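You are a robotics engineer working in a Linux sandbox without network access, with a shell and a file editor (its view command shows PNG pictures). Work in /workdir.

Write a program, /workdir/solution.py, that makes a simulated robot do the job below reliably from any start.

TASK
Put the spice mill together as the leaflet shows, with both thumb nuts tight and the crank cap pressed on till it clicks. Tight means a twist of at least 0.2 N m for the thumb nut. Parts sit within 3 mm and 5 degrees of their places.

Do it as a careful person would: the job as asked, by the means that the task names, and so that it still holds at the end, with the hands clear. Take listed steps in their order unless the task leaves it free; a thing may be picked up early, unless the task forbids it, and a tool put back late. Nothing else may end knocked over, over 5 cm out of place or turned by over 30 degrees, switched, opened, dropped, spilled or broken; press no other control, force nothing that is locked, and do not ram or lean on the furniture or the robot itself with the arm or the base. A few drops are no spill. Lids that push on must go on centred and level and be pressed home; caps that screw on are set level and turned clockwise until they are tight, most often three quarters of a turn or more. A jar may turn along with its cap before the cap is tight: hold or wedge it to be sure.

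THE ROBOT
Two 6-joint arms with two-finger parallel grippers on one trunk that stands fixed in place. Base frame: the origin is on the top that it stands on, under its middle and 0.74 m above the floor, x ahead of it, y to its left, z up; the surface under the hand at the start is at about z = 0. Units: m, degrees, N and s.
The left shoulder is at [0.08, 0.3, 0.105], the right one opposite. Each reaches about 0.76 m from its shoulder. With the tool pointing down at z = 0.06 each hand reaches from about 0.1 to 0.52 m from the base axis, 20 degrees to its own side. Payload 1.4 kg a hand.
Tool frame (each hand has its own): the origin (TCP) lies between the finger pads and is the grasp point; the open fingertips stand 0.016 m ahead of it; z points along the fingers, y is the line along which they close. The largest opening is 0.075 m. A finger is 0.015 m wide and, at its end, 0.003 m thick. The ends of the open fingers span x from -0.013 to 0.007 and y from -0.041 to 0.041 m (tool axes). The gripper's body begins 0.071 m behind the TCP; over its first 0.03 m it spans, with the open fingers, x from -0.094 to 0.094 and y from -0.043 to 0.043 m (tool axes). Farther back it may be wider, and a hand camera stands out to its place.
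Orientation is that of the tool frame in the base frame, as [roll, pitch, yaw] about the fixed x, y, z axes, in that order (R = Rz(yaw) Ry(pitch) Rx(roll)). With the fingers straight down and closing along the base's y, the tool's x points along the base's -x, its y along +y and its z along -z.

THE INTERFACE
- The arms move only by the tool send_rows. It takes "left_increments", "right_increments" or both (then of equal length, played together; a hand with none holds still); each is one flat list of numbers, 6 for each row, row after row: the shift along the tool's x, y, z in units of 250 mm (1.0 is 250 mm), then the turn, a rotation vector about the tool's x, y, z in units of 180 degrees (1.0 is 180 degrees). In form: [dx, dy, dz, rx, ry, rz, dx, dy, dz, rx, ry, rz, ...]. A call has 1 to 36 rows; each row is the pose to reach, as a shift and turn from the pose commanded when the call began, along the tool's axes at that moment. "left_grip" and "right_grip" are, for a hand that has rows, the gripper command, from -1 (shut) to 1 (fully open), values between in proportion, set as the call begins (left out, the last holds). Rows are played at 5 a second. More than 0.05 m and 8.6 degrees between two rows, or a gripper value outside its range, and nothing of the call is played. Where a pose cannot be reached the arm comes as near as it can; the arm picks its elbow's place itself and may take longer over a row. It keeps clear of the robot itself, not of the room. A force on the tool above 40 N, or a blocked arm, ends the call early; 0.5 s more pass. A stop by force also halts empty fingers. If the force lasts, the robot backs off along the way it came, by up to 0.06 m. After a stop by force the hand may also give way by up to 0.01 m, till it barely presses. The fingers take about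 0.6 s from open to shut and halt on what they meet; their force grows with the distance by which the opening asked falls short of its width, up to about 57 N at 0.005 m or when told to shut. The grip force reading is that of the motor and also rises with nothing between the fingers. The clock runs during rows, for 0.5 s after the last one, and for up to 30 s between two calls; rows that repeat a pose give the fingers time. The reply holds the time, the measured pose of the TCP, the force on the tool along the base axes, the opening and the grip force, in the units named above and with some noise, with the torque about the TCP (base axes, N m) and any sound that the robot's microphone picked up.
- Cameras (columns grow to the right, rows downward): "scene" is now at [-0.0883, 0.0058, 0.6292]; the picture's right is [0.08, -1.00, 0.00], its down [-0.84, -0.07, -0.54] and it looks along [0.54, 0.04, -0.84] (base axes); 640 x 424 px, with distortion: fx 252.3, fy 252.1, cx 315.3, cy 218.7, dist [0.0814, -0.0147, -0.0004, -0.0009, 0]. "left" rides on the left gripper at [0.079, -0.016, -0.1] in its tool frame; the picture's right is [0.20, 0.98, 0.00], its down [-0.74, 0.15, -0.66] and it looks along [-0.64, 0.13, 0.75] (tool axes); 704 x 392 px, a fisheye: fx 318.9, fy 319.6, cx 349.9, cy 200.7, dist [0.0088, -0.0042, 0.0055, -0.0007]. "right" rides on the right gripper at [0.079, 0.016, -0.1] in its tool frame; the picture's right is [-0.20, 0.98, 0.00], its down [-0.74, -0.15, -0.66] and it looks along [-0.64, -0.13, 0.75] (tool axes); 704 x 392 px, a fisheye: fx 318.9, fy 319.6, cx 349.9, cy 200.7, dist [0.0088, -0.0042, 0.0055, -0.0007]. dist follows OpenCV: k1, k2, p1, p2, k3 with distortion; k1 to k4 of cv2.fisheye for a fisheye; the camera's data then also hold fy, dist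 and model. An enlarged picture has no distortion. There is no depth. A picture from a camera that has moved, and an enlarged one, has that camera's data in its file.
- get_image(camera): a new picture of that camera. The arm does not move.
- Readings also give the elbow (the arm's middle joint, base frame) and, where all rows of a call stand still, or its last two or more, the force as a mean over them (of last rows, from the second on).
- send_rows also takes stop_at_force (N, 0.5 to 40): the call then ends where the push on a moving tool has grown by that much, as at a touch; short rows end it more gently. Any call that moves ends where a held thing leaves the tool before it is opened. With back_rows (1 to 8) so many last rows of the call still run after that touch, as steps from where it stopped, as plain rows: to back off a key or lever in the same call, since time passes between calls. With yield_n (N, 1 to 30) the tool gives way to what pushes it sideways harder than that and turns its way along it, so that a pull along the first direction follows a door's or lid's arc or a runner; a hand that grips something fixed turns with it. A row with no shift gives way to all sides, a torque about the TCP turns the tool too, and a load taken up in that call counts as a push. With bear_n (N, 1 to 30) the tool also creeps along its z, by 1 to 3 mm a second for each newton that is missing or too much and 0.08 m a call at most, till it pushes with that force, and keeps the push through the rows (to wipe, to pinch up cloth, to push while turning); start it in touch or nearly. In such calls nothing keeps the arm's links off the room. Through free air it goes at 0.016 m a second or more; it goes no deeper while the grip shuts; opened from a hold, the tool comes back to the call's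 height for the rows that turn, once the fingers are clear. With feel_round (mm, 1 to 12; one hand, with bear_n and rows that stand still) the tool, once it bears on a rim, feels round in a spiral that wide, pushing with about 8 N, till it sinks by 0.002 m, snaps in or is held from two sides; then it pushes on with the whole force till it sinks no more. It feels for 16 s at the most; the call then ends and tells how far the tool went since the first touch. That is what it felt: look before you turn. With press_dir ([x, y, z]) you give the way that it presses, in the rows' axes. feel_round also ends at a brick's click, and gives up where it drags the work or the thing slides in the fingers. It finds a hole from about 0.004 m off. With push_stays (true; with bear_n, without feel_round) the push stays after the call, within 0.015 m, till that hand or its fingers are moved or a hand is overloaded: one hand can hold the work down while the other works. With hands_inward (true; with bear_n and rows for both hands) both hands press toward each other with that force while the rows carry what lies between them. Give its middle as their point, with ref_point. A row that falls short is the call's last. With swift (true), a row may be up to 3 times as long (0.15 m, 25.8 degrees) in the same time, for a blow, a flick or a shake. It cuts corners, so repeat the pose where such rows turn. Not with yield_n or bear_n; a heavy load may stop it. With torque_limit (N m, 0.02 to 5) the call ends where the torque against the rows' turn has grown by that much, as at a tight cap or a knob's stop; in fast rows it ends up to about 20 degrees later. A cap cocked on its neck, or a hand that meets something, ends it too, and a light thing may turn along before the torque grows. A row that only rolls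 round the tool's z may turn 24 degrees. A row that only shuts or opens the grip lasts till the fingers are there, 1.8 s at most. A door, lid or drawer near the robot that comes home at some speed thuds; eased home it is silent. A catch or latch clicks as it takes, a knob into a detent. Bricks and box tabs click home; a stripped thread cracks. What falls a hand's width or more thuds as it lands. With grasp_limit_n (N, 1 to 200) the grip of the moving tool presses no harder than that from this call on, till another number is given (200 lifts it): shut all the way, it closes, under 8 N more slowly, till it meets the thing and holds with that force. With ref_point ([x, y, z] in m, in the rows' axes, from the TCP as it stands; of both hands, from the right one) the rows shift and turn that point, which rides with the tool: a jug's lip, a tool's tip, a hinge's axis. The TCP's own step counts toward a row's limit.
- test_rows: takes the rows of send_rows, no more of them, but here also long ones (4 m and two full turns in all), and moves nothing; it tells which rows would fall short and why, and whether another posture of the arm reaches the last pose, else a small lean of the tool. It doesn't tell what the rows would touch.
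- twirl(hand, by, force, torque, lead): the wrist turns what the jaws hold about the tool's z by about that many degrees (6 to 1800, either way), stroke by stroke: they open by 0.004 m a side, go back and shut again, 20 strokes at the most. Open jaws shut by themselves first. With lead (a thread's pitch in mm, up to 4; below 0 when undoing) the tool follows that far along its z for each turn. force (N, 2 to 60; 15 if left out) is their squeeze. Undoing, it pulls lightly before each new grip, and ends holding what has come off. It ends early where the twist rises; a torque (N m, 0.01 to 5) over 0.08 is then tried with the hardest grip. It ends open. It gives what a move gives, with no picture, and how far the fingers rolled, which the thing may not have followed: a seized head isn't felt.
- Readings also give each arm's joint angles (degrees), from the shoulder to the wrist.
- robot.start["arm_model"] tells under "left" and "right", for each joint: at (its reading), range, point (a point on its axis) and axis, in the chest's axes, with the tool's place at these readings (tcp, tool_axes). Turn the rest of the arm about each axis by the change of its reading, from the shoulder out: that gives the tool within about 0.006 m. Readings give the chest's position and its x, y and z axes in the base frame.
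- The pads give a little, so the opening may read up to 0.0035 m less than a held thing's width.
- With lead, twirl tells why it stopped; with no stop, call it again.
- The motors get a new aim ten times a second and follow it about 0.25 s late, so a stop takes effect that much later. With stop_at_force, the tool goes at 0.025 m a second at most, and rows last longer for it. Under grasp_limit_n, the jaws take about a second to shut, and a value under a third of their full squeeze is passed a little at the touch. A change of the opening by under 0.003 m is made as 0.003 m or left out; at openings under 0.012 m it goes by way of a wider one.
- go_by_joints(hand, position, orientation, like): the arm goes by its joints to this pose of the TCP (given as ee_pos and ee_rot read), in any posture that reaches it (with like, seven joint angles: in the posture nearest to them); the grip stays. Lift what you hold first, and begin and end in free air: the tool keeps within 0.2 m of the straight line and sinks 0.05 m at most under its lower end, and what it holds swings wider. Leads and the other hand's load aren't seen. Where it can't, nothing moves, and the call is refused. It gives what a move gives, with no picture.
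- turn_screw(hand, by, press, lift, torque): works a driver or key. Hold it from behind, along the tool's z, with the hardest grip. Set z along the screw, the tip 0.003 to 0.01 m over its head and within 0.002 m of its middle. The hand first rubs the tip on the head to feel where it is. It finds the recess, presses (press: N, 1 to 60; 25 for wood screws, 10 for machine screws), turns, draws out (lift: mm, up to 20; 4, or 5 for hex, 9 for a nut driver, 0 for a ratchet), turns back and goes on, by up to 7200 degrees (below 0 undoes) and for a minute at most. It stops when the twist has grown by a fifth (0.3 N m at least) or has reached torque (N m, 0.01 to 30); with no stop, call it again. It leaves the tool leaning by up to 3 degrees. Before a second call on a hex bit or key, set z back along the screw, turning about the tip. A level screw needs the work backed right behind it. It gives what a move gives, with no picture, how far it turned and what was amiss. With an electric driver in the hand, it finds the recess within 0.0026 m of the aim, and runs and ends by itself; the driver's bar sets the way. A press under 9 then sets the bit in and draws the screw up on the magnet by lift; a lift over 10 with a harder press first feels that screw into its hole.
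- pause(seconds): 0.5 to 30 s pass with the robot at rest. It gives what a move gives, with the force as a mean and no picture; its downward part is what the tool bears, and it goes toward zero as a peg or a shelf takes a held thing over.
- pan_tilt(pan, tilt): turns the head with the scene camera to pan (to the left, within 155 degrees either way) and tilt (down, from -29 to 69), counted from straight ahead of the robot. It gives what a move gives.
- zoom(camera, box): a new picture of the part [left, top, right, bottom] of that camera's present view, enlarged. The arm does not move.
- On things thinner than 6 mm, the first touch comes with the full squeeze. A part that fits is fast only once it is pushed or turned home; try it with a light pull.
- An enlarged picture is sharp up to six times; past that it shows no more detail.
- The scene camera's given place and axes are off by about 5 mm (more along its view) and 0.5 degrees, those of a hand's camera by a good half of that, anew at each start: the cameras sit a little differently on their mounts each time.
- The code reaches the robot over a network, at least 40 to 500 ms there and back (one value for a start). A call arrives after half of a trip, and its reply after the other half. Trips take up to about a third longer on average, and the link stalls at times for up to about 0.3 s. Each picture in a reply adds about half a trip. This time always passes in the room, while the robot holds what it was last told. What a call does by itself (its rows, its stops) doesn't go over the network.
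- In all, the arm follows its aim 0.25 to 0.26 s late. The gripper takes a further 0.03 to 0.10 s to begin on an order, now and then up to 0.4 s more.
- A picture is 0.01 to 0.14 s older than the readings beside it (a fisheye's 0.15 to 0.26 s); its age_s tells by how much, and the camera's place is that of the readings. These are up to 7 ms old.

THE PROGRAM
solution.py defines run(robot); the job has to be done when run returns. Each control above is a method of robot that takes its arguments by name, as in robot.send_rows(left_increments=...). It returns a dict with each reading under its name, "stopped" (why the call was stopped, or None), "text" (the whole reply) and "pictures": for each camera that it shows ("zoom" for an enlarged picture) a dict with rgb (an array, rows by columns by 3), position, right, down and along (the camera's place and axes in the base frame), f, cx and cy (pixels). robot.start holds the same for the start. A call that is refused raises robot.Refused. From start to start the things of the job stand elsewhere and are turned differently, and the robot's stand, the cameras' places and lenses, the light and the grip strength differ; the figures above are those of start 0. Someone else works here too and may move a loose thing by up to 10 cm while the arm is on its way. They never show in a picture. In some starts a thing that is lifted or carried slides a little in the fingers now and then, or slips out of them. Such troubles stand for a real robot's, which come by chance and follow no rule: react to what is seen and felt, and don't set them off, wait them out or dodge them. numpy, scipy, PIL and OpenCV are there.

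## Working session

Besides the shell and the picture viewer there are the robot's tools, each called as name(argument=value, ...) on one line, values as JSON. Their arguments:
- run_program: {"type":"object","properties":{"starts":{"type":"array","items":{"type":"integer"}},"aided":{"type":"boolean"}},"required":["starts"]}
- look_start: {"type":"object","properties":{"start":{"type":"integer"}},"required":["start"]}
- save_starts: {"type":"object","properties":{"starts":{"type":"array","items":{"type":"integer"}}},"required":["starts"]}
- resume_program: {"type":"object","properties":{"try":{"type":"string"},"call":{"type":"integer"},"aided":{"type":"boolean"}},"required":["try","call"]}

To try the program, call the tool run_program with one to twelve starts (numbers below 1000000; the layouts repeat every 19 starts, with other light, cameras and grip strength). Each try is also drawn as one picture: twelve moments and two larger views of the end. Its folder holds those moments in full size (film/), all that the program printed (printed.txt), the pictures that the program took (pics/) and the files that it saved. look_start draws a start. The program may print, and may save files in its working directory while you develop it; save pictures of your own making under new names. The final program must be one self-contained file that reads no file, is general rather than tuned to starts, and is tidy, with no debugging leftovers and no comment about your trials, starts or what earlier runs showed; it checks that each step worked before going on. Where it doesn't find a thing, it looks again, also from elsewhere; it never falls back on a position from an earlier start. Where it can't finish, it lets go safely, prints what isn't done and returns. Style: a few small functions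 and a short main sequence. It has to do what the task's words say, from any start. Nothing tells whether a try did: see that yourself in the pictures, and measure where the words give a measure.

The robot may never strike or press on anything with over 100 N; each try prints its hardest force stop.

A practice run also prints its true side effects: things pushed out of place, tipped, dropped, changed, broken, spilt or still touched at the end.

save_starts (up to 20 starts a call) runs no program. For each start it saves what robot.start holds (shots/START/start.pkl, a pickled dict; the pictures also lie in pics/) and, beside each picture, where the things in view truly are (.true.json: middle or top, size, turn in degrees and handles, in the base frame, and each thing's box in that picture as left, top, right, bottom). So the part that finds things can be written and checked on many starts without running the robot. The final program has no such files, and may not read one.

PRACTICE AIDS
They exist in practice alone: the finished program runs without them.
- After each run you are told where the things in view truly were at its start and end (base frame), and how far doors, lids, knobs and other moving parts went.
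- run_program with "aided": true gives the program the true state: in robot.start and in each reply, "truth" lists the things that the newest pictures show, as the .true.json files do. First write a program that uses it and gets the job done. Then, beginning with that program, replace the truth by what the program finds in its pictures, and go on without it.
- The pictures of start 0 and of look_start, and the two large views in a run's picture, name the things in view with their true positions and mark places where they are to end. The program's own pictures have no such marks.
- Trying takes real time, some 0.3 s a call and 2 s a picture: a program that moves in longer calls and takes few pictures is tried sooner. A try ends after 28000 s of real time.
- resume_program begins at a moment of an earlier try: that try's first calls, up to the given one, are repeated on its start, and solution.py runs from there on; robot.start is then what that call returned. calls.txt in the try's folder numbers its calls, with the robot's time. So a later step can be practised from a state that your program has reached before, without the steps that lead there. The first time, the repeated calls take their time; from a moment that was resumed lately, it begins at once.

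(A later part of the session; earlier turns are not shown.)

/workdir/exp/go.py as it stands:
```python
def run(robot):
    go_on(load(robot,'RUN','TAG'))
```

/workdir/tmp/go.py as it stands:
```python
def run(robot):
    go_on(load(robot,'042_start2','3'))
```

```bash
cd /workdir && ls && wc -l src/* && cat mk.sh res.sh ed.py && cat exp/common.py
```

```text
bund.py
bundle.py
calib_an.py
dev.py
dims.json
dims2.json
ed.py
exp
fing.py
kin0.py
kin1.py
mk.sh
models0.py
mont.py
old
pics
plot.py
pm.py
res.sh
runs
shots
solution.py
src
start0
tmp
tools.py
   21 src/a_head.py
   37 src/b_geo.py
   51 src/c_kin.py
   95 src/d_shape.py
  100 src/e_parts.py
  133 src/f_view.py
   63 src/fa_survey.py
  188 src/g_arm.py
  104 src/h_plan.py
  183 src/i_bench.py
  232 src/j_handle.py
  235 src/k_steps.py
 1442 total
#!/bin/bash
cd /workdir
export LC_ALL=C
cat src/[a-z]*_*.py exp/common.py "$@" > /workdir/solution.py
#!/bin/bash
cd /workdir; sed "s/RUN/$1/; s/TAG/$2/" exp/go.py > tmp/go.py; ./mk.sh tmp/go.py; grep "CHECKPOINT $2 " runs/$1*/log.txt
def sub(f,a,b):
    f='/workdir/'+f if '/' in f else __import__('glob').glob(f'/workdir/src/{f}_*.py')[0]
    s=open(f).read(); assert s.count(a)==1,(f,a,s.count(a)); open(f,'w').write(s.replace(a,b))
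def cut(f,a,b,new):
    f=__import__('glob').glob(f'/workdir/src/{f}_*.py')[0]
    s=open(f).read(); assert s.count(a)==1,(f,a,s.count(a)); i=s.index(a); j=s.index(b,i+1) if b else len(s); open(f,'w').write(s[:i]+new+s[j:])


import pickle,time
DEBUG=1
TRIES=3
np.set_printoptions(precision=2,suppress=True,linewidth=200)
SN=[0]
say=print
LOG=open('log.txt','w')
def print(*a,**k): say(*a,**k,file=LOG,flush=True)
def snap(v,items,tag):
    im=v.rgb[...,::-1].copy()
    for shape,T,others in items:
        p,uv,n=v.edges(shape,T,others,most=1500)
        if len(uv):
            o,t=v.match(uv,n,1.5)
            for u,tt in zip(uv,t): cv2.circle(im,tuple(int(x) for x in u*16),14,(0,255,0) if tt>.3 else (0,0,255),-1,cv2.LINE_AA,4)
    SN[0]+=1; cv2.imwrite(f'd{SN[0]:03d}_{tag}.jpg',im); return f'#{SN[0]}'
NAME={'mill drawer':0,'ring burr':1,'burr spindle':2,'brass hopper':3,'thumb nut':4,'mill crank':6,'crank cap':7}
def tpose(t):
    n=t['name']; c=t['centre']; T=pose((c[0],c[1],max(t['foot_top_z'][0],0)),z=t['yaw'])
    if n=='mill drawer': return T@pose(z=90)@pose((-0.034,0,0))
    if n in('ring burr',): return T@pose(z=90)
    if n=='burr spindle': return T@pose(z=90)
    if n=='mill crank': return T@pose((-0.0355,0,0))
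    if n=='leaflet': return T@pose(z=90)@pose((-0.096,0,0))
    return T
def show_truth(b,*names):
    r=b.robot.get_image(camera='scene')
    for t in r.get('truth',[]):
        if t['name'] in names: print('TRUTH',t['name'],apply(inv(b.mill.T),t['centre'])*1000,t['yaw'],t.get('tilt'),t['foot_top_z'])
def report(b):
    for t in (b.mill,b.block,b.leaflet,*b.parts):
        if t.T is None: print('  ',t.name,'MISSING'); continue
        near=[x for x in b.robot.truth.values() if t.name.split()[-1] in x['name'] and t.name!='mill' and (t.name!='crank' or 'cap' not in x['name'])]
        x=min(near,key=lambda x:norm(tpose(x)[:2,3]-t.T[:2,3])) if near else None
        print('  ',t.name,t.T[:3,3]*1000,round(heading(t.T)),apart(tpose(x),t.T,(0,0,0)) if x else '')
class Tap:
    def __init__(s,robot,n=0): s.r=robot; s.n=n; s.start=robot.start; s.Refused=robot.Refused; s.truth={}; s.t=0
    def __getattr__(s,k):
        f=getattr(s.r,k)
        def g(**kw):
            s.n+=1; r=f(**kw); s.last=r; s.t=r.get('time',s.t)
            for x in r.get('truth',[]): s.truth[x['name']+(str(np.round(x['centre'],2)) if x['name']=='thumb nut' else '')]=x
            t=r['text']
            if r.get('stopped'): print('   STOP',s.n,r['stopped'])
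            for l in t.split('\n'):
                if not l.startswith(('time','left_','right_','chest','head pan','taken','stops so far','left joints allow','right joints allow')) and l!=r.get('stopped') and 'f, cx and cy' not in l: print('   NOTE',s.n,k,l[:300],{x:r[x] for x in r if not x.startswith(('time','left_','right_','chest','head','text','stopped','pictures','truth','left joints','right joints'))})
            return r
        return g
def save(b,tag):
    st=dict(n=b.robot.n,things=[{k:v for k,v in vars(t).items() if k in('T','fitted')} for t in (b.mill,b.block,b.leaflet,*b.parts)],
      arms=[{k:(b.parts.index(v) if k=='part' and v else v.data if k=='lens' else {} if k=='reply' else v) for k,v in vars(a).items() if k!='robot'} for a in b.arms],
      rest={k:v for k,v in vars(b).items() if isinstance(v,(np.ndarray,int,float,bool))})
    pickle.dump(st,open(f'ck_{tag}.pkl','wb')); print('CHECKPOINT',tag,b.robot.n,'t',b.robot.t)
def load(robot,run,tag):
    import glob
    st=pickle.load(open(glob.glob(f'/workdir/runs/{run}*/ck_{tag}.pkl')[0],'rb'))
    global Arm
    keep=Arm; Arm=lambda *a:None
    b=Bench(Tap(robot,st['n'])); Arm=keep; vars(b).update(st['rest'])
    for t,d in zip((b.mill,b.block,b.leaflet,*b.parts),st['things']): vars(t).update(d)
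    b.arms=[]
    for d in st['arms']:
        a=Arm.__new__(Arm); a.sounds=''; vars(a).update(d); a.robot=b.robot; a.lens=View(d['lens'],a.mount); a.part=None if d['part'] is None else b.parts[d['part']]; b.arms.append(a)
    return b

LAG=open('lag.txt','w')
def laglog(a,before,aims):
    import sys
    say(sys._getframe(2).f_code.co_name,a.side,a.part.name.replace(' ','_') if a.part else '-',*np.r_[before,a.motors,a.aim-a.offset,a.force].round(2),file=LAG,flush=True)

def bias(b,arm,part,tag,T0=None):
    T0=part.T if T0 is None else T0
    v=arm.look(apply(part.T,part.shape.middle),part.shape.radius+4*MM)
    T,s=v.locate(part.shape,part.T,(6,6,6,1,1,1),others=b.blinds(part,arm))
    m0,m=apply(T0,part.shape.middle),apply(T,part.shape.middle); ray=unit(m0-v.eye)
    print(f'  BIAS {tag} {part.name} {s:.2f} along {(m-m0)@ray/MM:.2f} of {norm(m0-v.eye)/MM:.0f}',(m-m0)/MM,'in tool',apply(inv(arm.T),m)/MM)

def nut_truth(b,arm,nut):
    arm.look(apply(nut.T,nut.shape.middle),0.03)
    ts=[t for t in b.robot.last.get('truth',[]) if t['name']=='thumb nut' and norm(np.array(t['centre'])-nut.T[:3,3])<0.04]
    return ts and (ts[0]['centre'][2],ts[0]['yaw'],ts[0].get('tilt'))
```

```bash
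cd /workdir && cat src/a_head.py src/b_geo.py src/c_kin.py src/d_shape.py src/e_parts.py
```

```text
import dataclasses
import functools
import itertools
import math

import cv2
import numpy as np
from scipy.ndimage import grey_erosion, grey_opening
from scipy.optimize import least_squares
from scipy.spatial import ConvexHull
from scipy.spatial.transform import Rotation

MM = 0.001
ALL_ROUND = tuple(range(0, 360, 15))
inv, norm = np.linalg.inv, np.linalg.norm


class Trouble(Exception):
    """A step that did not work out."""


# ---------------------------------------------------------------- poses

def pose(p=(0, 0, 0), x=0.0, y=0.0, z=0.0):
    """A 4x4 pose from a position (m) and turns about the fixed x, y, z axes (degrees)."""
    (cx, cy, cz), (sx, sy, sz) = np.cos(np.radians([x, y, z])), np.sin(np.radians([x, y, z]))
    return np.array([[cz * cy, cz * sy * sx - sz * cx, cz * sy * cx + sz * sx, p[0]],
                     [sz * cy, sz * sy * sx + cz * cx, sz * sy * cx - cz * sx, p[1]],
                     [-sy, cy * sx, cy * cx, p[2]], [0, 0, 0, 1]])


def twist(v):
    """A pose from a shift and a rotation vector."""
    T = pose(v[:3])
    T[:3, :3] = cv2.Rodrigues(np.array(v[3:], float))[0]
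    return T


def untwist(T):
    return np.r_[T[:3, 3], Rotation.from_matrix(T[:3, :3]).as_rotvec()]


def apply(T, points):
    return np.asarray(points) @ T[:3, :3].T + T[:3, 3]


def heading(T):
    return np.degrees(np.arctan2(T[1, 0], T[0, 0]))


def lean(T):
    return np.degrees(np.arccos(np.clip(T[2, 2], -1, 1)))


def unit(v):
    return v / np.maximum(norm(v, axis=-1, keepdims=True), 1e-12)


# ---------------------------------------------------------------- arm kinematics (side: 1 left, -1 right)

WRIST_TO_TOOL = pose((-0.044, 0, -0.1663), y=180)
LOW, HIGH = np.array([-148, -88, 22, -88, 2, -118]), np.array([173, 118, 175, 88, 178, 118])


def arm_frames(side, q):
    """The frames of the upper arm, the forearm and the wrist."""
    upper = pose((0.06, 0.3 * side, 0.105), z=-side * q[0]) @ pose((0.02, 0, 0), y=q[1])
    fore = upper @ pose((0, 0, 0.264), y=q[2] - 90)
    return upper, fore, fore @ pose((0.245, 0, 0.06), y=q[3] - 90)


def forward(side, q):
    return arm_frames(side, q)[2] @ pose((0, 0, -0.074), x=side * (q[4] - 90)) @ pose(z=side * q[5]) @ WRIST_TO_TOOL


def limbs(side, q):
    """Points inside the arm, which is about 45 mm thick round each of them."""
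    upper, fore, wrist = arm_frames(side, q)
    return np.vstack([apply(upper, np.linspace((0, 0, 0.15), (0, 0, 0.264), 3)), apply(wrist, ((0, 0, -0.06), (0.05, 0, -0.06))),
                      apply(fore, np.linspace((0.03, 0, 0.05), (0.245, 0, 0.06), 6))])


def inverse(side, T):
    wrist = T @ inv(WRIST_TO_TOOL)
    x, y, z = wrist[:3, 3] - (0.06, 0.3 * side, 0.105)
    swing = np.arctan2(y, x)
    R = pose(z=-np.degrees(swing)) @ wrist
    pitch, tip, roll = np.arctan2(R[0, 2], R[2, 2]), np.arcsin(-R[1, 2]), np.arctan2(R[1, 0], R[1, 1])
    r, z = np.hypot(x, y) - 0.02 + 0.074 * np.sin(pitch), z + 0.074 * np.cos(pitch)
    d, upper, fore = np.hypot(r, z), 0.264, np.hypot(0.245, 0.06)
    shoulder = np.arctan2(r, z) - np.arccos(np.clip((upper ** 2 + d ** 2 - fore ** 2) / (2 * upper * d), -1, 1))
    elbow = np.arccos(np.clip((d ** 2 - upper ** 2 - fore ** 2) / (2 * upper * fore), -1, 1)) + np.arctan2(0.06, 0.245)
    return np.degrees([-side * swing, shoulder, elbow, np.pi + pitch - shoulder - elbow, np.pi / 2 + side * tip, side * roll])


def apart(A, B, point):
    """From pose A to pose B: the shift of a point that rides on them (mm) and the turn (degrees), in base axes."""
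    return np.r_[(apply(B, point) - apply(A, point)) / MM, np.degrees(untwist(B @ inv(A))[3:])]


def jacobian(side, q, point):
    return np.array([apart(forward(side, q), forward(side, q + 0.01 * d), point) for d in np.eye(6)]).T / 0.01


def hand_down(p, yaw=0.0, tilt=0.0):
    """A tool pose with the fingers pointing down, tilted towards the heading yaw."""
    return pose(p, z=yaw) @ pose(y=180 - tilt)


# ---------------------------------------------------------------- shapes (sizes in mm)

def box(xs, ys, zs):
    return np.array([(x, y, z) for x in xs for y in ys for z in zs]) * MM


def bevelled(xs, ys, zs, bevel):
    return np.vstack([box(*(np.array([xs, ys, zs]) + np.outer(1 - axis, (bevel, -bevel)))) for axis in np.eye(3)])


def lathe(*profile, at=(0, 0), sides=36):
    """Corners of a body of revolution (or a prism with few sides) from (radius, height) pairs."""
    a = np.arange(sides) * 2 * np.pi / sides
    return np.vstack([np.c_[at[0] + r * np.cos(a), at[1] + r * np.sin(a), z + 0 * a] for r, z in profile]) * MM


def rod(radius, low, high, at=(0, 0)):
    return lathe((radius, low), (radius, high), at=at)


def hexagon(flats, low, high):
    return lathe((flats / 3 ** 0.5, low), (flats / 3 ** 0.5, high), sides=6)


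def span(planes, points, rays, grow):
    """Where along the rays they enter and leave a convex body, grown by a margin."""
    slope = rays @ planes[:, :3].T
    t = (grow - planes[:, 3] - points @ planes[:, :3].T) / np.where(abs(slope) < 1e-12, 1e-12, slope)
    return np.where(slope < 0, t, -np.inf).max(1), np.where(slope < 0, np.inf, t).min(1)


def skin(corners, pitch):
    """Points all over a convex body, about a pitch (mm) apart."""
    points = []
    for a, b, c in corners[ConvexHull(corners).simplices]:
        n = int(max(norm(b - a), norm(c - a), norm(c - b)) / MM / pitch) + 1
        points += [a + (b - a) * i / n + (c - a) * j / n for i in range(n + 1) for j in range(n + 1 - i)]
    points = np.array(points)[np.argsort(-norm(points - corners.mean(0), axis=1))]
    return points[np.unique((points / MM / pitch).round(), axis=0, return_index=True)[1]]


class Shape:
    """Convex bodies with convex holes, and sample points along all their edges."""

    def __init__(self, bodies, holes=(), pitch=1.5, creases=True, rough=0.0):
        self.pieces, self.corners, self.rough = bodies, np.vstack(bodies), rough
        self.middle = (self.corners.min(0) + self.corners.max(0)) / 2
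        self.radius = norm(self.corners - self.middle, axis=1).max()
        self.bodies, self.holes, edges = [], [], []
        for k, corners in enumerate([*bodies, *holes]):
            hull, solid = ConvexHull(corners), k < len(bodies)
            (self.bodies if solid else self.holes).append(np.unique(hull.equations.round(7), axis=0))
            for face, slot in zip(*np.nonzero(hull.neighbors > np.arange(hull.nsimplex)[:, None])):
                n1, n2 = hull.equations[[face, hull.neighbors[face, slot]], :3]
                a, b = corners[np.delete(hull.simplices[face], slot)]
                sharp, count = creases and n1 @ n2 < 0.6, max(1, round(norm(b - a) / MM / pitch))
                if sharp or (solid and n1 @ n2 < 0.99999):
                    edges += [np.r_[a + (b - a) * (i + 0.5) / count, unit(b - a), n1, n2, sharp] for i in range(count)]
        self.edges = np.array(edges)

    def cloud(self):
        return np.vstack([skin(corners, 9) for corners in self.pieces])

    def hides(self, points, eye):
        """Which of the points (in the shape's frame) the shape hides from the eye."""
        rays, start, hidden = eye - points, np.zeros(len(points)), np.zeros(len(points), bool)
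        for planes in self.holes:
            enter, leave = span(planes, points, rays, 0.2 * MM)
            start = np.where((enter < 0) & (leave > start), leave, start)
        for planes in self.bodies:
            enter, leave = span(planes, points, rays, -0.1 * MM)
            hidden |= np.maximum(enter, start) < np.minimum(leave, 1)
        return hidden

    def outline(self, T, eye, others=()):
        """Points and directions (in the shape's frame) of the edges that the eye sees."""
        e, own_eye = self.edges, apply(inv(T), eye)
        rays = own_eye - e[:, :3]
        e = e[(e[:, 12] > 0) | ((rays * e[:, 6:9]).sum(1) * (rays * e[:, 9:12]).sum(1) < 0)]
        e = e[~self.hides(e[:, :3], own_eye)]
        for shape, S in others:
            e = e[~shape.hides(apply(inv(S) @ T, e[:, :3]), apply(inv(S), eye))]
        return e[:, :3], e[:, 3:6]


@functools.cache
def fingers(opening):
    """Both fingers in the tool frame, from cuts given as z, back, front, thickness and the pad's set-back."""
    cuts = [(15.5, -5.6, 6.5, 2.8, 0), (-11.1, -28.9, 6.7, 7.4, 0.7), (-30, -44.9, 7.6, 14.2, 2.5), (-58, -75, 12, 25, 2.5)]
    rings = [np.array([(back, set_back, z), (front, 0, z), (front, thick, z)]) + (0, opening / 2, 0)
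             for z, back, front, thick, set_back in cuts]
    return Shape([np.vstack(pair) * (MM, side * MM, MM) for side in (1, -1) for pair in zip(rings, rings[1:])], creases=False)


# ---------------------------------------------------------------- the things on the table

STUDS = [(50.9, -50.9), (-50.9, 50.9)]
MILL = Shape([box((-67.7, 67.7), (-67.7, 67.7), (9.7, 73.2)), box((-75.6, 75.6), (-75.6, 75.6), (0, 9.7)),
              box((-12.2, 12.2), (-97.5, 97.5), (0, 2)),
              *[lathe((2.9, 73.2), (2.9, 91.4), (2.1, 93), at=at, sides=16) for at in STUDS]],
             [hexagon(45.1, 60.4, 73.2), rod(5.3, 60.39, 60.4), box((-67.7, -67.69), (-35.2, 35.2), (52.9, 67.8)),
              box((-67.7, 20), (-29.5, 29.5), (9.7, 46.3))], pitch=2.5)
DRAWER = Shape([bevelled((3, 93.3), (-28.6, 28.6), (0, 33.3), 1.4), bevelled((-3, 3), (-32.6, 32.6), (0, 39.3), 1.3),
                apply(pose((-3 * MM, 0, 20.3 * MM), y=-90), lathe((4.9, 0), (8.85, 8), (8.85, 16.1), (5.6, 18.1)))],
               [box((6.4, 89.9), (-25.2, 25.2), (2.8, 33.3))], pitch=2)
RING = Shape([hexagon(44.05, 0, 25.3)], [rod(17.7, 25.29, 25.3)])
SPINDLE = Shape([lathe((12.4, 8), (7.2, 31.8)), rod(6, 31.8, 90), hexagon(8, 90, 100.8),
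                 lathe((3.3, 100.8), (3.3, 109), (2.3, 110))], pitch=1)
HOPPER = Shape([np.vstack([box((-83, 83), (-11.9, 11.9), (0, 2.9)), box((-5, 5), (-35.4, 35.4), (0, 2.9))]),
                lathe((29.9, 2.9), (33.9, 48.1)), rod(10.55, 47.6, 63.1)],
               [rod(3.9, 0, 2.9, (72.1, 0)), rod(3.9, 0, 2.9, (-72.1, 0)), rod(6.2, 63.09, 63.1)], pitch=2)
NUT = Shape([lathe((12.75, 4.8), (12.75, 16.3), (12, 17.6)), rod(7, 0, 4.8)], [rod(3.25, 17.59, 17.6)], pitch=1, rough=0.25)
CRANK = Shape([rod(9.97, 0, 10.95), box((0, 78.5), (-5.9, 5.9), (0.6, 4.3)),
               lathe((5.8, 4.3), (10.4, 13.7), (10.4, 27.6), (6, 32.7), at=(70, 0))],
              [apply(pose(z=30), hexagon(8.6, 10.94, 10.95))], pitch=1)
CAP = Shape([lathe((8.9, 0), (8.9, 12.8), (7.3, 16), (4, 17.8), (0.5, 18.5))], pitch=1)
PALM = Shape([box((-95, 21), (-60, 60), (-100, -71))], pitch=20)
BLOCK = Shape([box((-30, 30), (-30, 30), (0, 16))], pitch=2)
PANELS = [((-200, 200), (14, 285)), ((-200, 0), (14, 106)), ((-100, 100), (106, 285)), ((0, 200), (106, 196)), ((-200, 0), (196, 285))]
LEAFLET = Shape([apply(pose(y=32), box((0, 0.5), (-210, 210), (0, 313)))],
                [apply(pose(y=32), box((-0.01, 0), *panel)) for panel in PANELS], pitch=5)
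ROBOT = Shape([box((-50, 50), (-50, 50), (0, 65)), box((-35, 35), (-35, 35), (65, 125)), box((-50, 18), (-20, 20), (125, 300)),
               *[box(xs, (y - half, y + half), (0, z)) for y in (300, -300) for xs, half, z in (((15, 92), 105, 8), ((10, 118), 48, 150))]],
              pitch=50)
TIP = Shape(SPINDLE.pieces[2:], pitch=0.5)
TOP, WALL = box((-900, 900), (-900, 900), (-99, 0)), box((395, 500), (-900, 900), (0, 900))
MAST = box((-110, -10), (-25, 25), (300, 600))
HAND, DRAWER_LANE = box((-95, 96), (-50, 50), (-260, 16)), box((-222, -75), (-64, 64), (0, 50))


@dataclasses.dataclass(eq=False)
class Thing:
    """Something on the table, with its pose. The other fields tell how a part is handled (mm, degrees)."""
    name: str
    shape: Shape
    turns: int = 1                # in how many turned positions it is the same
    warm: bool = True             # of wood or brass
    seat: np.ndarray = None       # its place in the mill's frame
    entry: tuple = (0, 0, 0)      # from the seat to where it is clear of the mill
    width: float = 0              # between the fingers
    tips: float = 0               # how low on it the fingertips reach
    headings: tuple = ALL_ROUND   # of the hand on it
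    shift: float = 0              # of the grip along its x
    swing: int = 0                # how far the hand must be free to turn at the seat
    T: np.ndarray = None
    fitted: bool = False


def new_parts():
    def seat(x, y, z, turn=0):
        return pose(np.array([x, y, z]) * MM, z=turn)
    return [Thing("drawer", DRAWER, 1, True, seat(-105.7, 0, 9.7), (-65, 0, 0), 65, 9, (0, 180)),
            Thing("ring burr", RING, 6, False, seat(0, 0, 60.2), (0, 0, 13), 44, 15.5, ALL_ROUND[::4]),
            Thing("spindle", SPINDLE, 24, False, seat(0, 0, 52), (0, 0, 34), 12, 66),
            Thing("hopper", HOPPER, 2, True, seat(0, 0, 73.2, -45), (0, 0, 90), 21, 50),
            *[Thing("thumb nut", NUT, 24, True, seat(*at, 76.6), (0, 0, 18), 26, 4.5) for at in STUDS],
            Thing("crank", CRANK, 1, False, seat(0, 0, 142.3, -90), (0, 0, 20), 18, 2, (30, 150, 210, 330), -3, 60),
            Thing("crank cap", CAP, 24, True, seat(0, 0, 153.4), (0, 0, 9), 18, 2)]


class Room:
    """What a hand must keep clear of, as boxes round convex pieces that are given with their poses."""

    def __init__(self, pieces):
        self.frames = np.array([inv(T @ pose((c.min(0) + c.max(0)) / 2))[:3] for T, c in pieces], np.float32)
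        self.halves = np.array([np.ptp(c, axis=0) / 2 for _, c in pieces], np.float32)

    def gap(self, T, points):
        """The least distance (mm) from the boxes to points given in the frame T."""
        frames = self.frames @ T.astype(np.float32)
        outside = np.maximum(abs(frames[..., :3] @ points.T.astype(np.float32) + frames[..., 3:]) - self.halves[..., None], 0)
        return float(np.sqrt((outside ** 2).sum(1).min())) / MM

    def clearance(self, side, q, cloud):
        """The least distance (mm) from the boxes to an arm and to the points that ride on its tool."""
        return min(self.gap(forward(side, q), cloud), self.gap(np.eye(4), limbs(side, q)) - 45)


def solid(thing):
    """The pieces of a thing for a Room; the leaning leaflet as steps."""
    steps = [box((z * 0.62 - 8, 200), (-215, 215), (0, z + 22)) for z in range(0, 265, 22)]
    return [(thing.T, corners) for corners in (steps if thing.shape is LEAFLET else thing.shape.pieces)]


@functools.cache
def hand_cloud(side, opening):
    """Points on the fingers (but for their very tips), the gripper and the camera, in the tool frame."""
    reach, camera = max(opening / 2 + 25, 50), -16 * side
    blocks = [box((-95, 15), (-reach, reach), (-100, -58)), box((-85, 0), (-40, 40), (-200, -100)),
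              box((15, 96), (camera - 20, camera + 20), (-130, -82))]
    tips = fingers(opening).cloud
    return np.vstack([tips[tips[:, 2] < 12 * MM] - (0, 0, 4 * MM), *[skin(corners, 15) for corners in blocks]])
```

```bash
cd /workdir && cat src/f_view.py src/fa_survey.py src/g_arm.py
```

```text
# ---------------------------------------------------------------- seeing

def camera_pose(picture):
    T = pose(picture["position"])
    T[:3, :3] = Rotation.from_matrix(np.array([picture["right"], picture["down"], picture["along"]]).T).as_matrix()
    return T


class View:
    """A picture with its camera; finds the edges of shapes in it."""

    def __init__(self, picture, T, blinds=()):
        self.data, self.rgb, self.blinds, self.maps = picture, picture["rgb"], list(blinds), {}
        self.T, self.eye, self.f = T, T[:3, 3], picture["f"]
        self.size = np.array(self.rgb.shape[1::-1])
        tone = np.log(cv2.GaussianBlur(self.rgb.astype(np.float32), (0, 0), 1.0) + 20)
        tone += 0.7 * (tone - tone.mean(2, keepdims=True))
        self.slopes = [cv2.Sobel(tone, -1, dx, 1 - dx, scale=1 / 8) for dx in (1, 0)]
        self.faint = max(0.012, 3 * np.median(norm(self.slopes[0][::4, ::4], axis=2)))

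    def pixels(self, points):
        c, k = apply(inv(self.T), points), self.data.get("dist")
        flat = c[..., :2] / np.maximum(c[..., 2:], 1e-4)
        r = norm(flat, axis=-1, keepdims=True) + 1e-9
        if self.data.get("model") == "fisheye":
            flat *= np.arctan(r) / r * np.polyval([*k[3::-1], 1], np.arctan(r) ** 2)
        elif k is not None:
            flat *= np.polyval([k[4], k[1], k[0], 1], np.minimum(r, 2) ** 2)
        return flat * [self.f, self.data.get("fy", self.f)] + [self.data["cx"], self.data["cy"]]

    def inside(self, uv, border=3):
        return ((uv > border) & (uv < self.size - border)).all(-1)

    def box_round(self, point, radius, border=0):
        """A square of the picture that holds a ball, for an enlarged picture."""
        half = np.clip(self.f * radius / norm(point - self.eye), self.size[0] / 12, self.size[1] / 2 - 1)
        u, v = np.clip(self.pixels(point), half + np.array([border, 0]), self.size - half - (border, 0))
        return [int(x) for x in (u - half, v - half, u + half, v + half)]

    def edges(self, shape, T, others=(), most=500):
        """The shape's edge points that show in the picture, their pixels and their normals there."""
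        points, along = shape.outline(T, self.eye, [*self.blinds, *others])
        uv = self.pixels(apply(T, points))
        normal = unit(self.pixels(apply(T, points + along * 1e-4)) - uv)[:, ::-1] * (1, -1)
        keep = np.flatnonzero(self.inside(uv))
        keep = keep[np.linspace(0, len(keep), min(most, len(keep)), endpoint=False).astype(int)]
        return points[keep], uv[keep], normal[keep]

    def contrast(self, uv, normal):
        """How steeply the colour changes across edges with these normals at these pixels."""
        gx, gy = (cv2.remap(g, uv.astype(np.float32), None, cv2.INTER_LINEAR) for g in self.slopes)
        nx, ny = normal[:, 0, None, None], normal[:, 1, None, None]
        return np.maximum(norm(gx * nx + gy * ny, axis=2) - 0.7 * norm(gy * nx - gx * ny, axis=2), 0)

    def match(self, uv, normal, blur):
        """For each edge point, the offset to the likeliest picture edge near it and the trust in that."""
        offsets = np.arange(-int(3 * blur + 2), int(3 * blur + 3))
        line = uv[:, None] + offsets[:, None] * normal[:, None]
        g = sum(self.contrast(line + s * normal[:, None, ::-1] * (1, -1), normal) for s in (-1.5, 0, 1.5)) / 3
        before, g, after = g[:, :-2], g[:, 1:-1], g[:, 2:]
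        place = offsets[1:-1] + np.clip(0.5 * (before - after) / (before + after - 2 * g - 1e-9), -0.5, 0.5)
        trust = ((g > before) & (g >= after)) * g ** 2 / (g ** 2 + self.faint ** 2) * np.exp(-0.5 * (place / blur) ** 2)
        rows, best = np.arange(len(uv)), (trust * np.sqrt(g)).argmax(1)
        return place[rows, best], trust[rows, best]

    def windows(self, step, n):
        """Coarse maps of the edges in eight directions, as windows of n cells to each side."""
        if step not in self.maps:
            across = [norm(self.slopes[0] * math.cos(a) + self.slopes[1] * math.sin(a), axis=2) for a in np.arange(8) * np.pi / 8]
            clean = [cv2.dilate(np.maximum(across[k] - 0.7 * across[k - 4], 0), np.ones((step | 1, step | 1))) for k in range(8)]
            self.maps[step] = np.array([cv2.GaussianBlur((g / (g + 2 * self.faint))[::step, ::step], (0, 0), 0.8) for g in clean])
        padded = np.pad(self.maps[step], ((0, 0), (n, n + 1), (n, n + 1)))
        return np.lib.stride_tricks.sliding_window_view(padded, (2 * n + 1, 2 * n + 1), (1, 2))

    def search(self, shape, poses, reach, others=(), level=False):
        """Slides each pose by up to reach (mm) across the picture to where it fits best; gives them best first."""
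        scale = self.f * MM / norm(apply(poses[0], shape.middle) - self.eye)
        step = max(1, int(np.ceil(reach * scale / 24)), int(0.6 * scale))
        n, found = int(reach * scale / step) + 1, []
        windows = self.windows(step, n)
        for T in poses:
            points, uv, normal = self.edges(shape, T, others, most=200)
            bins = np.round(np.arctan2(normal[:, 1], normal[:, 0]) * 8 / np.pi).astype(int) % 8
            u, v = np.round(uv / step).astype(int).T
            scores = windows[bins, v, u].sum(0) / max(len(uv), 20)
            middle = apply(T, points.mean(0) if len(points) else shape.middle)
            goal = self.pixels(middle) + (np.array(np.unravel_index(scores.argmax(), scores.shape))[::-1] - n) * step
            ways = np.eye(3)[:2] if level else np.linalg.svd([middle - self.eye])[2][1:]
            for _ in range(2):
                here = self.pixels(middle)
                move = np.linalg.lstsq((self.pixels(middle + MM * ways) - here).T / MM, goal - here, rcond=None)[0] @ ways
                middle, T = middle + move, pose(move) @ T
            found.append((scores.max(), T))
        return [T for _, T in sorted(found, key=lambda pair: -pair[0])]

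    def fit(self, shape, T, prior, doubt, frame, others=(), slack=2.0):
        """The pose near T that lays the shape's edges on the picture's, and the share of them that agree.

        doubt tells how far the prior pose may be off along (mm) and about (degrees) the axes of the frame."""
        stiffness = 1 / (np.array(doubt) * UNITS + 1e-7)
        scale = MM * self.f / norm(apply(T, shape.middle) - self.eye)
        last = max(1.5, shape.rough * scale)
        for blur in np.r_[np.geomspace(max(2.0, slack * scale), last, 6), last, last]:
            points, uv, normal = self.edges(shape, T, others)
            if len(points) < 12:
                return T, 0.0
            offset, trust = self.match(uv, normal, blur)
            local = apply(inv(frame) @ T, points)
            rates = np.array([((self.pixels(apply(frame @ twist(d * 1e-5), local)) - uv) * normal).sum(1) for d in np.eye(6)]).T / 1e-5
            step, drift = np.zeros(6), untwist(inv(frame) @ T @ inv(prior) @ frame)
            for _ in range(4):
                weight = np.sqrt(trust / (1 + (2 * (offset - rates @ step) / blur) ** 2) * min(1, 60 / len(uv))) / (0.5 * blur)
                step = np.linalg.lstsq(np.vstack([rates * weight[:, None], np.diag(stiffness)]),
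                                       np.r_[offset * weight, -drift * stiffness], rcond=None)[0]
            T = frame @ twist(step) @ inv(frame) @ T
        return T, trust.mean()

    def locate(self, shape, prior, doubt, frame=None, others=(), guesses=12, fits=3):
        """Like fit, but from the best of several guesses within the doubt."""
        frame = prior if frame is None else frame
        spread = np.array(doubt) * UNITS
        poses = [frame @ twist(d * spread) @ inv(frame) @ prior for d in SCATTER[:guesses]]
        reach = 2 * max(doubt[:3]) + 2
        starts = self.search(shape, poses, reach, others, level=doubt[2] == 0)[:fits] + [prior]
        slack = min(3.0, 0.06 * shape.radius / MM + 0.3)
        results = [self.fit(shape, T, prior, doubt, frame, others, slack) for T in starts]
        return max(results, key=lambda result: result[1])


UNITS = np.repeat([MM, np.pi / 180], 3)
SCATTER = np.vstack([np.zeros(6), np.random.default_rng(0).uniform(-1.2, 1.2, (99, 6))])


# ---------------------------------------------------------------- telling things from the table

CELL = 2 * MM
TABLE = np.stack([*np.mgrid[0:360, -310:310] * CELL, np.zeros((360, 620))], -1)


def cover(shape, T, eye, margin=0):
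    """The cells of the table that a shape hides from the eye, and a margin of cells round them."""
    mask = np.zeros(TABLE.shape[:2], np.uint8)
    for corners in shape.pieces:
        rays = apply(T, corners) - eye
        cells = (eye - TABLE[0, 0] + rays * eye[2] / np.maximum(-rays[:, 2:], 0.02))[:, 1::-1] / CELL
        cv2.fillConvexPoly(mask, cv2.convexHull(cells.round().astype(np.int32)), 1)
    return cv2.dilate(mask, np.ones((2 * margin + 1,) * 2)) > 0


def open_table(view, known):
    """The cells of the table that show in the view beside the known shapes."""
    cells = view.inside(view.pixels(TABLE)) & (unit(TABLE - view.eye) @ view.T[:3, 2] > 0.5)
    for shape, T in (*known, *view.blinds):
        cells &= ~cover(shape, T, view.eye, 3)
    return cells


def tints(view, cells):
    """Which of these cells look warm (wood, brass) and which dark (steel) against the bare table."""
    tone = np.log(cv2.remap(view.rgb, view.pixels(TABLE).astype(np.float32), None, cv2.INTER_LINEAR) + 8.0)
    tone -= np.median(tone[cells], axis=0)
    light = np.where(cells, tone.mean(2), 0).astype(np.float32)
    light -= cv2.morphologyEx(light, cv2.MORPH_CLOSE, np.ones((41, 41)))
    return cells & (tone[..., 0] - tone[..., 2] > 0.4), cells & (light < -0.5)


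def largest_patch(mask):
    count, labels, stats, _ = cv2.connectedComponentsWithStats(cv2.morphologyEx(mask.astype(np.uint8), cv2.MORPH_OPEN, np.ones((3, 3))))
    return labels == 1 + stats[1:, 4].argmax() if count > 1 and stats[1:, 4].max() >= 16 else None


def best_stand(view, shape, poses, reach, others=(), doubt=(5, 5, 0, 0, 0, 5)):
    """The pose on the table, within reach (mm) of one of these, in which a shape fits best, and how well it does."""
    starts = view.search(shape, poses, reach, others, level=True)[:5]
    return max((view.fit(shape, T, T, doubt, T @ pose(shape.middle), others) for T in starts), key=lambda found: found[1])


def recognise(view, things, patch, known, cells, warm, dark):
    """Which of the things makes a patch on the table, and its pose."""
    spot, found = TABLE[patch].mean(0), [(0, None, None)]
    for thing in things:
        shape, turns = thing.shape, np.arange(0, 360 / thing.turns, 7.5 if thing.turns < 6 else 15)
        middle = spot + (view.eye - spot) * shape.middle[2] / view.eye[2]
        poses = [pose(middle * (1, 1, 0), z=turn) @ pose(shape.middle * (-1, -1, 0)) for turn in turns]
        if not 0.3 < cover(shape, poses[0], view.eye).sum() / patch.sum() < 7:
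            continue
        T, share = best_stand(view, shape, poses, 0.6 * shape.radius / MM + 10, known)
        covered = cover(shape, T, view.eye)
        shown, filled = (covered & cells).sum(), (covered & (warm if thing.warm else warm | dark)).sum()
        if DEBUG > 1: print(f'     {thing.name} share {share:.2f} shown {shown / covered.sum():.2f} filled {filled / max(shown, 1):.2f} of patch {(covered & patch).sum() / patch.sum():.2f}')
        explained = (covered & patch).sum() / patch.sum()
        if share > 0.55 and shown > (1.1 - share) * covered.sum() and filled > 0.45 * shown and explained > 0.35:
            found.append((share ** 3 * explained ** 0.5, thing, T))
    return max(found, key=lambda option: option[0])[1:]


# ---------------------------------------------------------------- an arm

class Arm:
    """An arm with its fingers and camera. Poses and joint angles are the true ones, as far as they are known."""

    def __init__(self, robot, name):
        self.robot, self.name, self.side = robot, name, 1 if name == "left" else -1
        self.usual_offset, self.offset, self.slack, self.motors = np.zeros((4, 6))
        self.part, self.hold, self.resting, self.sounds = None, None, False, ""
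        self.lag = np.array([[-0.4, -1.65, -1.15, -1.3, -1.0, -0.95], [0.4, 1.3, 0.9, 1.2, 1.0, 1.0]])
        self.read(robot.start)
        self.sent, self.sure = self.reading, False
        self.mount = self.given_mount = inv(self.reading) @ camera_pose(robot.start["pictures"][name])
        self.lens = View(robot.start["pictures"][name], self.mount)

    def read(self, reply):
        if DEBUG: self.reply = reply
        self.sounds += reply.get("heard") or ""
        self.reading = pose(reply[self.name + "_ee_pos"], *reply[self.name + "_ee_rot"])
        self.opening = reply[self.name + "_grip_width"] / MM
        self.force, self.torque = np.array(reply[self.name + "_wrist_force"]), np.array(reply[self.name + "_wrist_torque"])
        motors = np.delete(reply[self.name + "_joint angles"], 2)
        self.slack, self.motors = np.clip(self.slack - (motors - self.motors), -BACKLASH, BACKLASH), motors
        self.stopped = reply.get("stopped") or next((key for key in reply if "out of reach" in key), None)
        if self.stopped:
            self.sent, self.sure = self.reading, False

    @property
    def q(self):
        return inverse(self.side, self.reading) + self.offset + self.slack

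    @property
    def T(self):
        return forward(self.side, self.q)

    @property
    def aim(self):
        return inverse(self.side, self.sent) + self.offset

    def jump(self, q):
        """Goes by the robot's own joint move, after which the commanded pose is known for sure."""
        T = forward(self.side, q - self.offset)
        reply = self.robot.go_by_joints(hand=self.name, position=T[:3, 3].tolist(), like=np.insert(q, 2, 0).tolist(),
                                        orientation=Rotation.from_matrix(T[:3, :3]).as_euler("xyz", degrees=True).tolist())
        self.sent, self.sure = T, True
        self.read(reply)

    def play(self, aims, opening=None, **options):
        """Leads the joints through these aims, in rows as long as allowed."""
        last, rows, pace = self.aim - self.offset, [], 2.8 if options.get("swift") else 1
        for aim in np.clip(np.array(aims) - self.offset, LOW + 0.5, HIGH - 0.5):
            fifths = [forward(self.side, q) for q in np.linspace(last, aim, 6)]
            rates = np.array([apart(a, b, (0, 0, 0)) for a, b in zip(fifths, fifths[1:])]) * 5
            count = int(max(norm(rates[:, :3], axis=1).max() / 40, norm(rates[:, 3:], axis=1).max() / 8, abs(aim - last).max() / 9) / pace) + 1
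            rows += [forward(self.side, q) for q in np.linspace(last, aim, count + 1)[1:]]
            last = aim
        if opening is not None:
            options[self.name + "_grip"] = float(np.clip(opening / 37.5 - 1, -1, 1))
        for k in range(0, len(rows), 36):
            steps = [untwist(inv(self.sent) @ T) / np.repeat([0.25, np.pi], 3) for T in rows[k:k + 36]]
            reply = self.robot.send_rows(**{self.name + "_increments": np.ravel(steps).tolist()}, **options)
            self.sent = rows[k:k + 36][-1]
            if DEBUG: before = self.motors
            self.read(reply)
            if DEBUG: laglog(self, before, aims)
            if self.stopped:
                raise Trouble(f"the {self.name} arm was stopped ({self.stopped})")

    def lead(self, change):
        """How far ahead of the joints to aim so that they make this change against their friction."""
        way = np.clip(change / 0.15, -1, 1)
        return self.lag.mean(0) + way * ((self.lag[1] - self.lag[0]) / 2 + BACKLASH) - (1 - abs(way)) * self.slack

    def travel(self, waypoints, **options):
        """Moves through joint waypoints, pausing at each so that no corner is cut."""
        points = [self.q, *waypoints]
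        aims = [b + self.lead(b - a) for a, b in zip(points, points[1:]) if abs(b - a).max() > 0.1 for _ in range(2)]
        self.play(aims or [self.aim], **options)

    def adapt(self, before, way):
        """Learns by how much the joints that have just moved stay behind their aims."""
        for j in np.flatnonzero((self.motors - before) * way > 0.15):
            row = int(way[j] > 0)
            self.lag[row, j] += 0.4 * (self.aim[j] - self.offset[j] - self.motors[j] - self.lag[row, j])

    def follow(self, poses, **options):
        """Moves the tool through these poses, one a row."""
        path, before = np.array([inverse(self.side, T) for T in (self.T, *poses)]), self.motors
        leads = self.lead(np.diff(path, axis=0))
        self.play([path[0] + 0.7 * leads[0], *(path[1:] + leads), *[path[-1] + leads[-1]] * 2], **options)
        if norm(self.T[:3, 3] - poses[-1][:3, 3]) < min(5 * MM, 0.4 * norm((poses[-1] - forward(self.side, path[0]))[:3, 3])):
            self.adapt(before, np.sign(path[-1] - path[-2]) * (abs(path[-1] - path[-2]) > 0.15))

    def glide(self, T, step=8, **options):
        """Moves the tool along a straight line, by about step mm a row."""
        change = untwist(inv(self.T) @ T)
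        count = int(max(norm(change[:3]) / MM, 2 * np.degrees(norm(change[3:]))) / step) + 1
        self.follow([self.T @ twist(change * (k + 1) / count) for k in range(count)], **options)

    def best_nudge(self, T, point, within):
        """The change of as few joints as will do to bring the tool to a pose."""
        error, rates = apart(self.T, T, point) / within, jacobian(self.side, self.q, point) / np.array(within)[:, None]
        changes = [np.linalg.solve(used.T @ used + 0.1 * np.eye(6), used.T @ error) for used in rates * SUBSETS[:, None]]
        return min(changes, key=lambda d: ((error - rates @ d) ** 2).sum() + ((rates * (d != 0) * JITTER) ** 2).sum())

    def settle(self, T, point=(0, 0, 0), within=(1, 1, 1, 1, 1, 1), tries=6):
        """Nudges the joints until a point of the tool is at its place within so many mm and degrees."""
        extra = np.zeros(6)
        for _ in range(tries):
            if (abs(apart(self.T, T, point)) < within).all():
                break
            change, before = self.best_nudge(T, point, within), self.motors
            if DEBUG > 1: print('   settle', apart(self.T, T, point), 'want', change, end=' ')
            way = np.sign(change)
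            aim = self.q + change + self.lead(way) + way * extra
            self.play([(self.aim + aim) / 2, aim, aim])
            extra = np.where((self.motors - before) * way > 0.15, 0, extra + 0.15 * abs(way))
            self.adapt(before, way)
            if DEBUG > 1: print('got', self.motors - before)

    def dip(self, depth, point):
        """Lowers a point of the tool (mm) by the shoulder alone, which keeps it to a known line."""
        way = np.sign(depth) * np.eye(6)[1]
        goal = self.q[1] - depth / jacobian(self.side, self.q, point)[2, 1]
        for extra in (0, 0.3, 0.6, 0.9):
            change = (goal - self.q[1]) * abs(way)
            if change @ way < 0.15:
                break
            aim = self.q + change + self.lead(way) + extra * way
            self.play([(self.aim + aim) / 2, aim, aim])

    def press(self, force, point, shake=0.0):
        """Pushes a point of the tool with a force (N), shaking the joints loose by so many degrees if asked."""
        torques = np.degrees(jacobian(self.side, self.q, point)[:3].T * MM) @ force
        aim = self.q + self.lag.mean(0) + torques / STIFFNESS
        swing = np.sign(shake) * (self.lag[1] - self.lag[0]) / 2 + shake * np.array([0.3, 0, 0, 1, 1, 2])
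        shakes = [aim + swing * np.cos(phase + np.array([0, 0, 0, 1.6, 0, 0.8])) * (1, 0, 0, 1, 1, 1) for phase in np.arange(16) * np.pi / 4]
        self.play([(self.aim + aim) / 2, aim, *(shakes if shake else [aim] * 2), aim])

    def grip(self, opening, **options):
        self.play([self.aim] * 2, opening=opening, **options)

    def holds(self):
        return self.part is not None and abs(self.opening - self.part.width + 1.5) < 5

    def cloud(self):
        points = hand_cloud(self.side, int(np.ceil(self.opening / 5)) * 5)
        return np.vstack([points, apply(self.hold, self.part.shape.cloud)]) if self.part else points

    def look(self, at=None, radius=0.0):
        """A picture from the hand; enlarged round a place, if one is given."""
        if at is None:
            picture = self.robot.get_image(camera=self.name)["pictures"][self.name]
        else:
            square = self.lens.box_round(apply(inv(self.T), at), radius, border=90)
            picture = self.robot.zoom(camera=self.name, box=square)["pictures"]["zoom"]
        self.reading = camera_pose(picture) @ inv(self.given_mount)
        return View(picture, self.T @ self.mount, [(fingers(round(self.opening)), self.T), (PALM, self.T)])

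    def wake(self):
        """Lifts the hand out of the scene camera's way and checks its own camera."""
        self.play([[self.q[0], 0, 88, 75, 90, 0]], opening=75)
        self.travel([REST])
        self.jump(REST)
        self.align_camera()
        self.resting = True

    def align_camera(self):
        """Finds the camera's true place on the hand from where it sees the fingertips."""
        view, tips = self.look(self.T[:3, 3], 0.052), fingers(round(self.opening, 1))
        view.blinds = []
        T, share = view.locate(tips, self.T, (3, 3, 3, 0.1, 0.1, 0.4))
        if DEBUG: print('mount', self.name, untwist(inv(self.T) @ T) / UNITS, round(share, 2))
        self.mount = inv(T) @ self.T @ self.mount
        self.lens.T, self.lens.eye = self.mount, self.mount[:3, 3]

    def learn(self, seen, known):
        """Corrects the joint angles from a thing that was seen at one pose and is known to be at another."""
        self.offset = self.offset + inverse(self.side, known @ inv(seen) @ self.T) - self.q


JITTER = np.array([0.1, 0.2, 0.25, 0.18, 0.1, 0.1])
BACKLASH = np.array([0.17, 0, 0, 0, 0.15, 0.12])
SUBSETS = np.array(list(itertools.product((0, 1), repeat=6)))[1:]
STIFFNESS = np.radians([80, 80, 80, 10, 10, 10])
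REST = np.array([5, -25, 75, 60, 90, 0.0])
```

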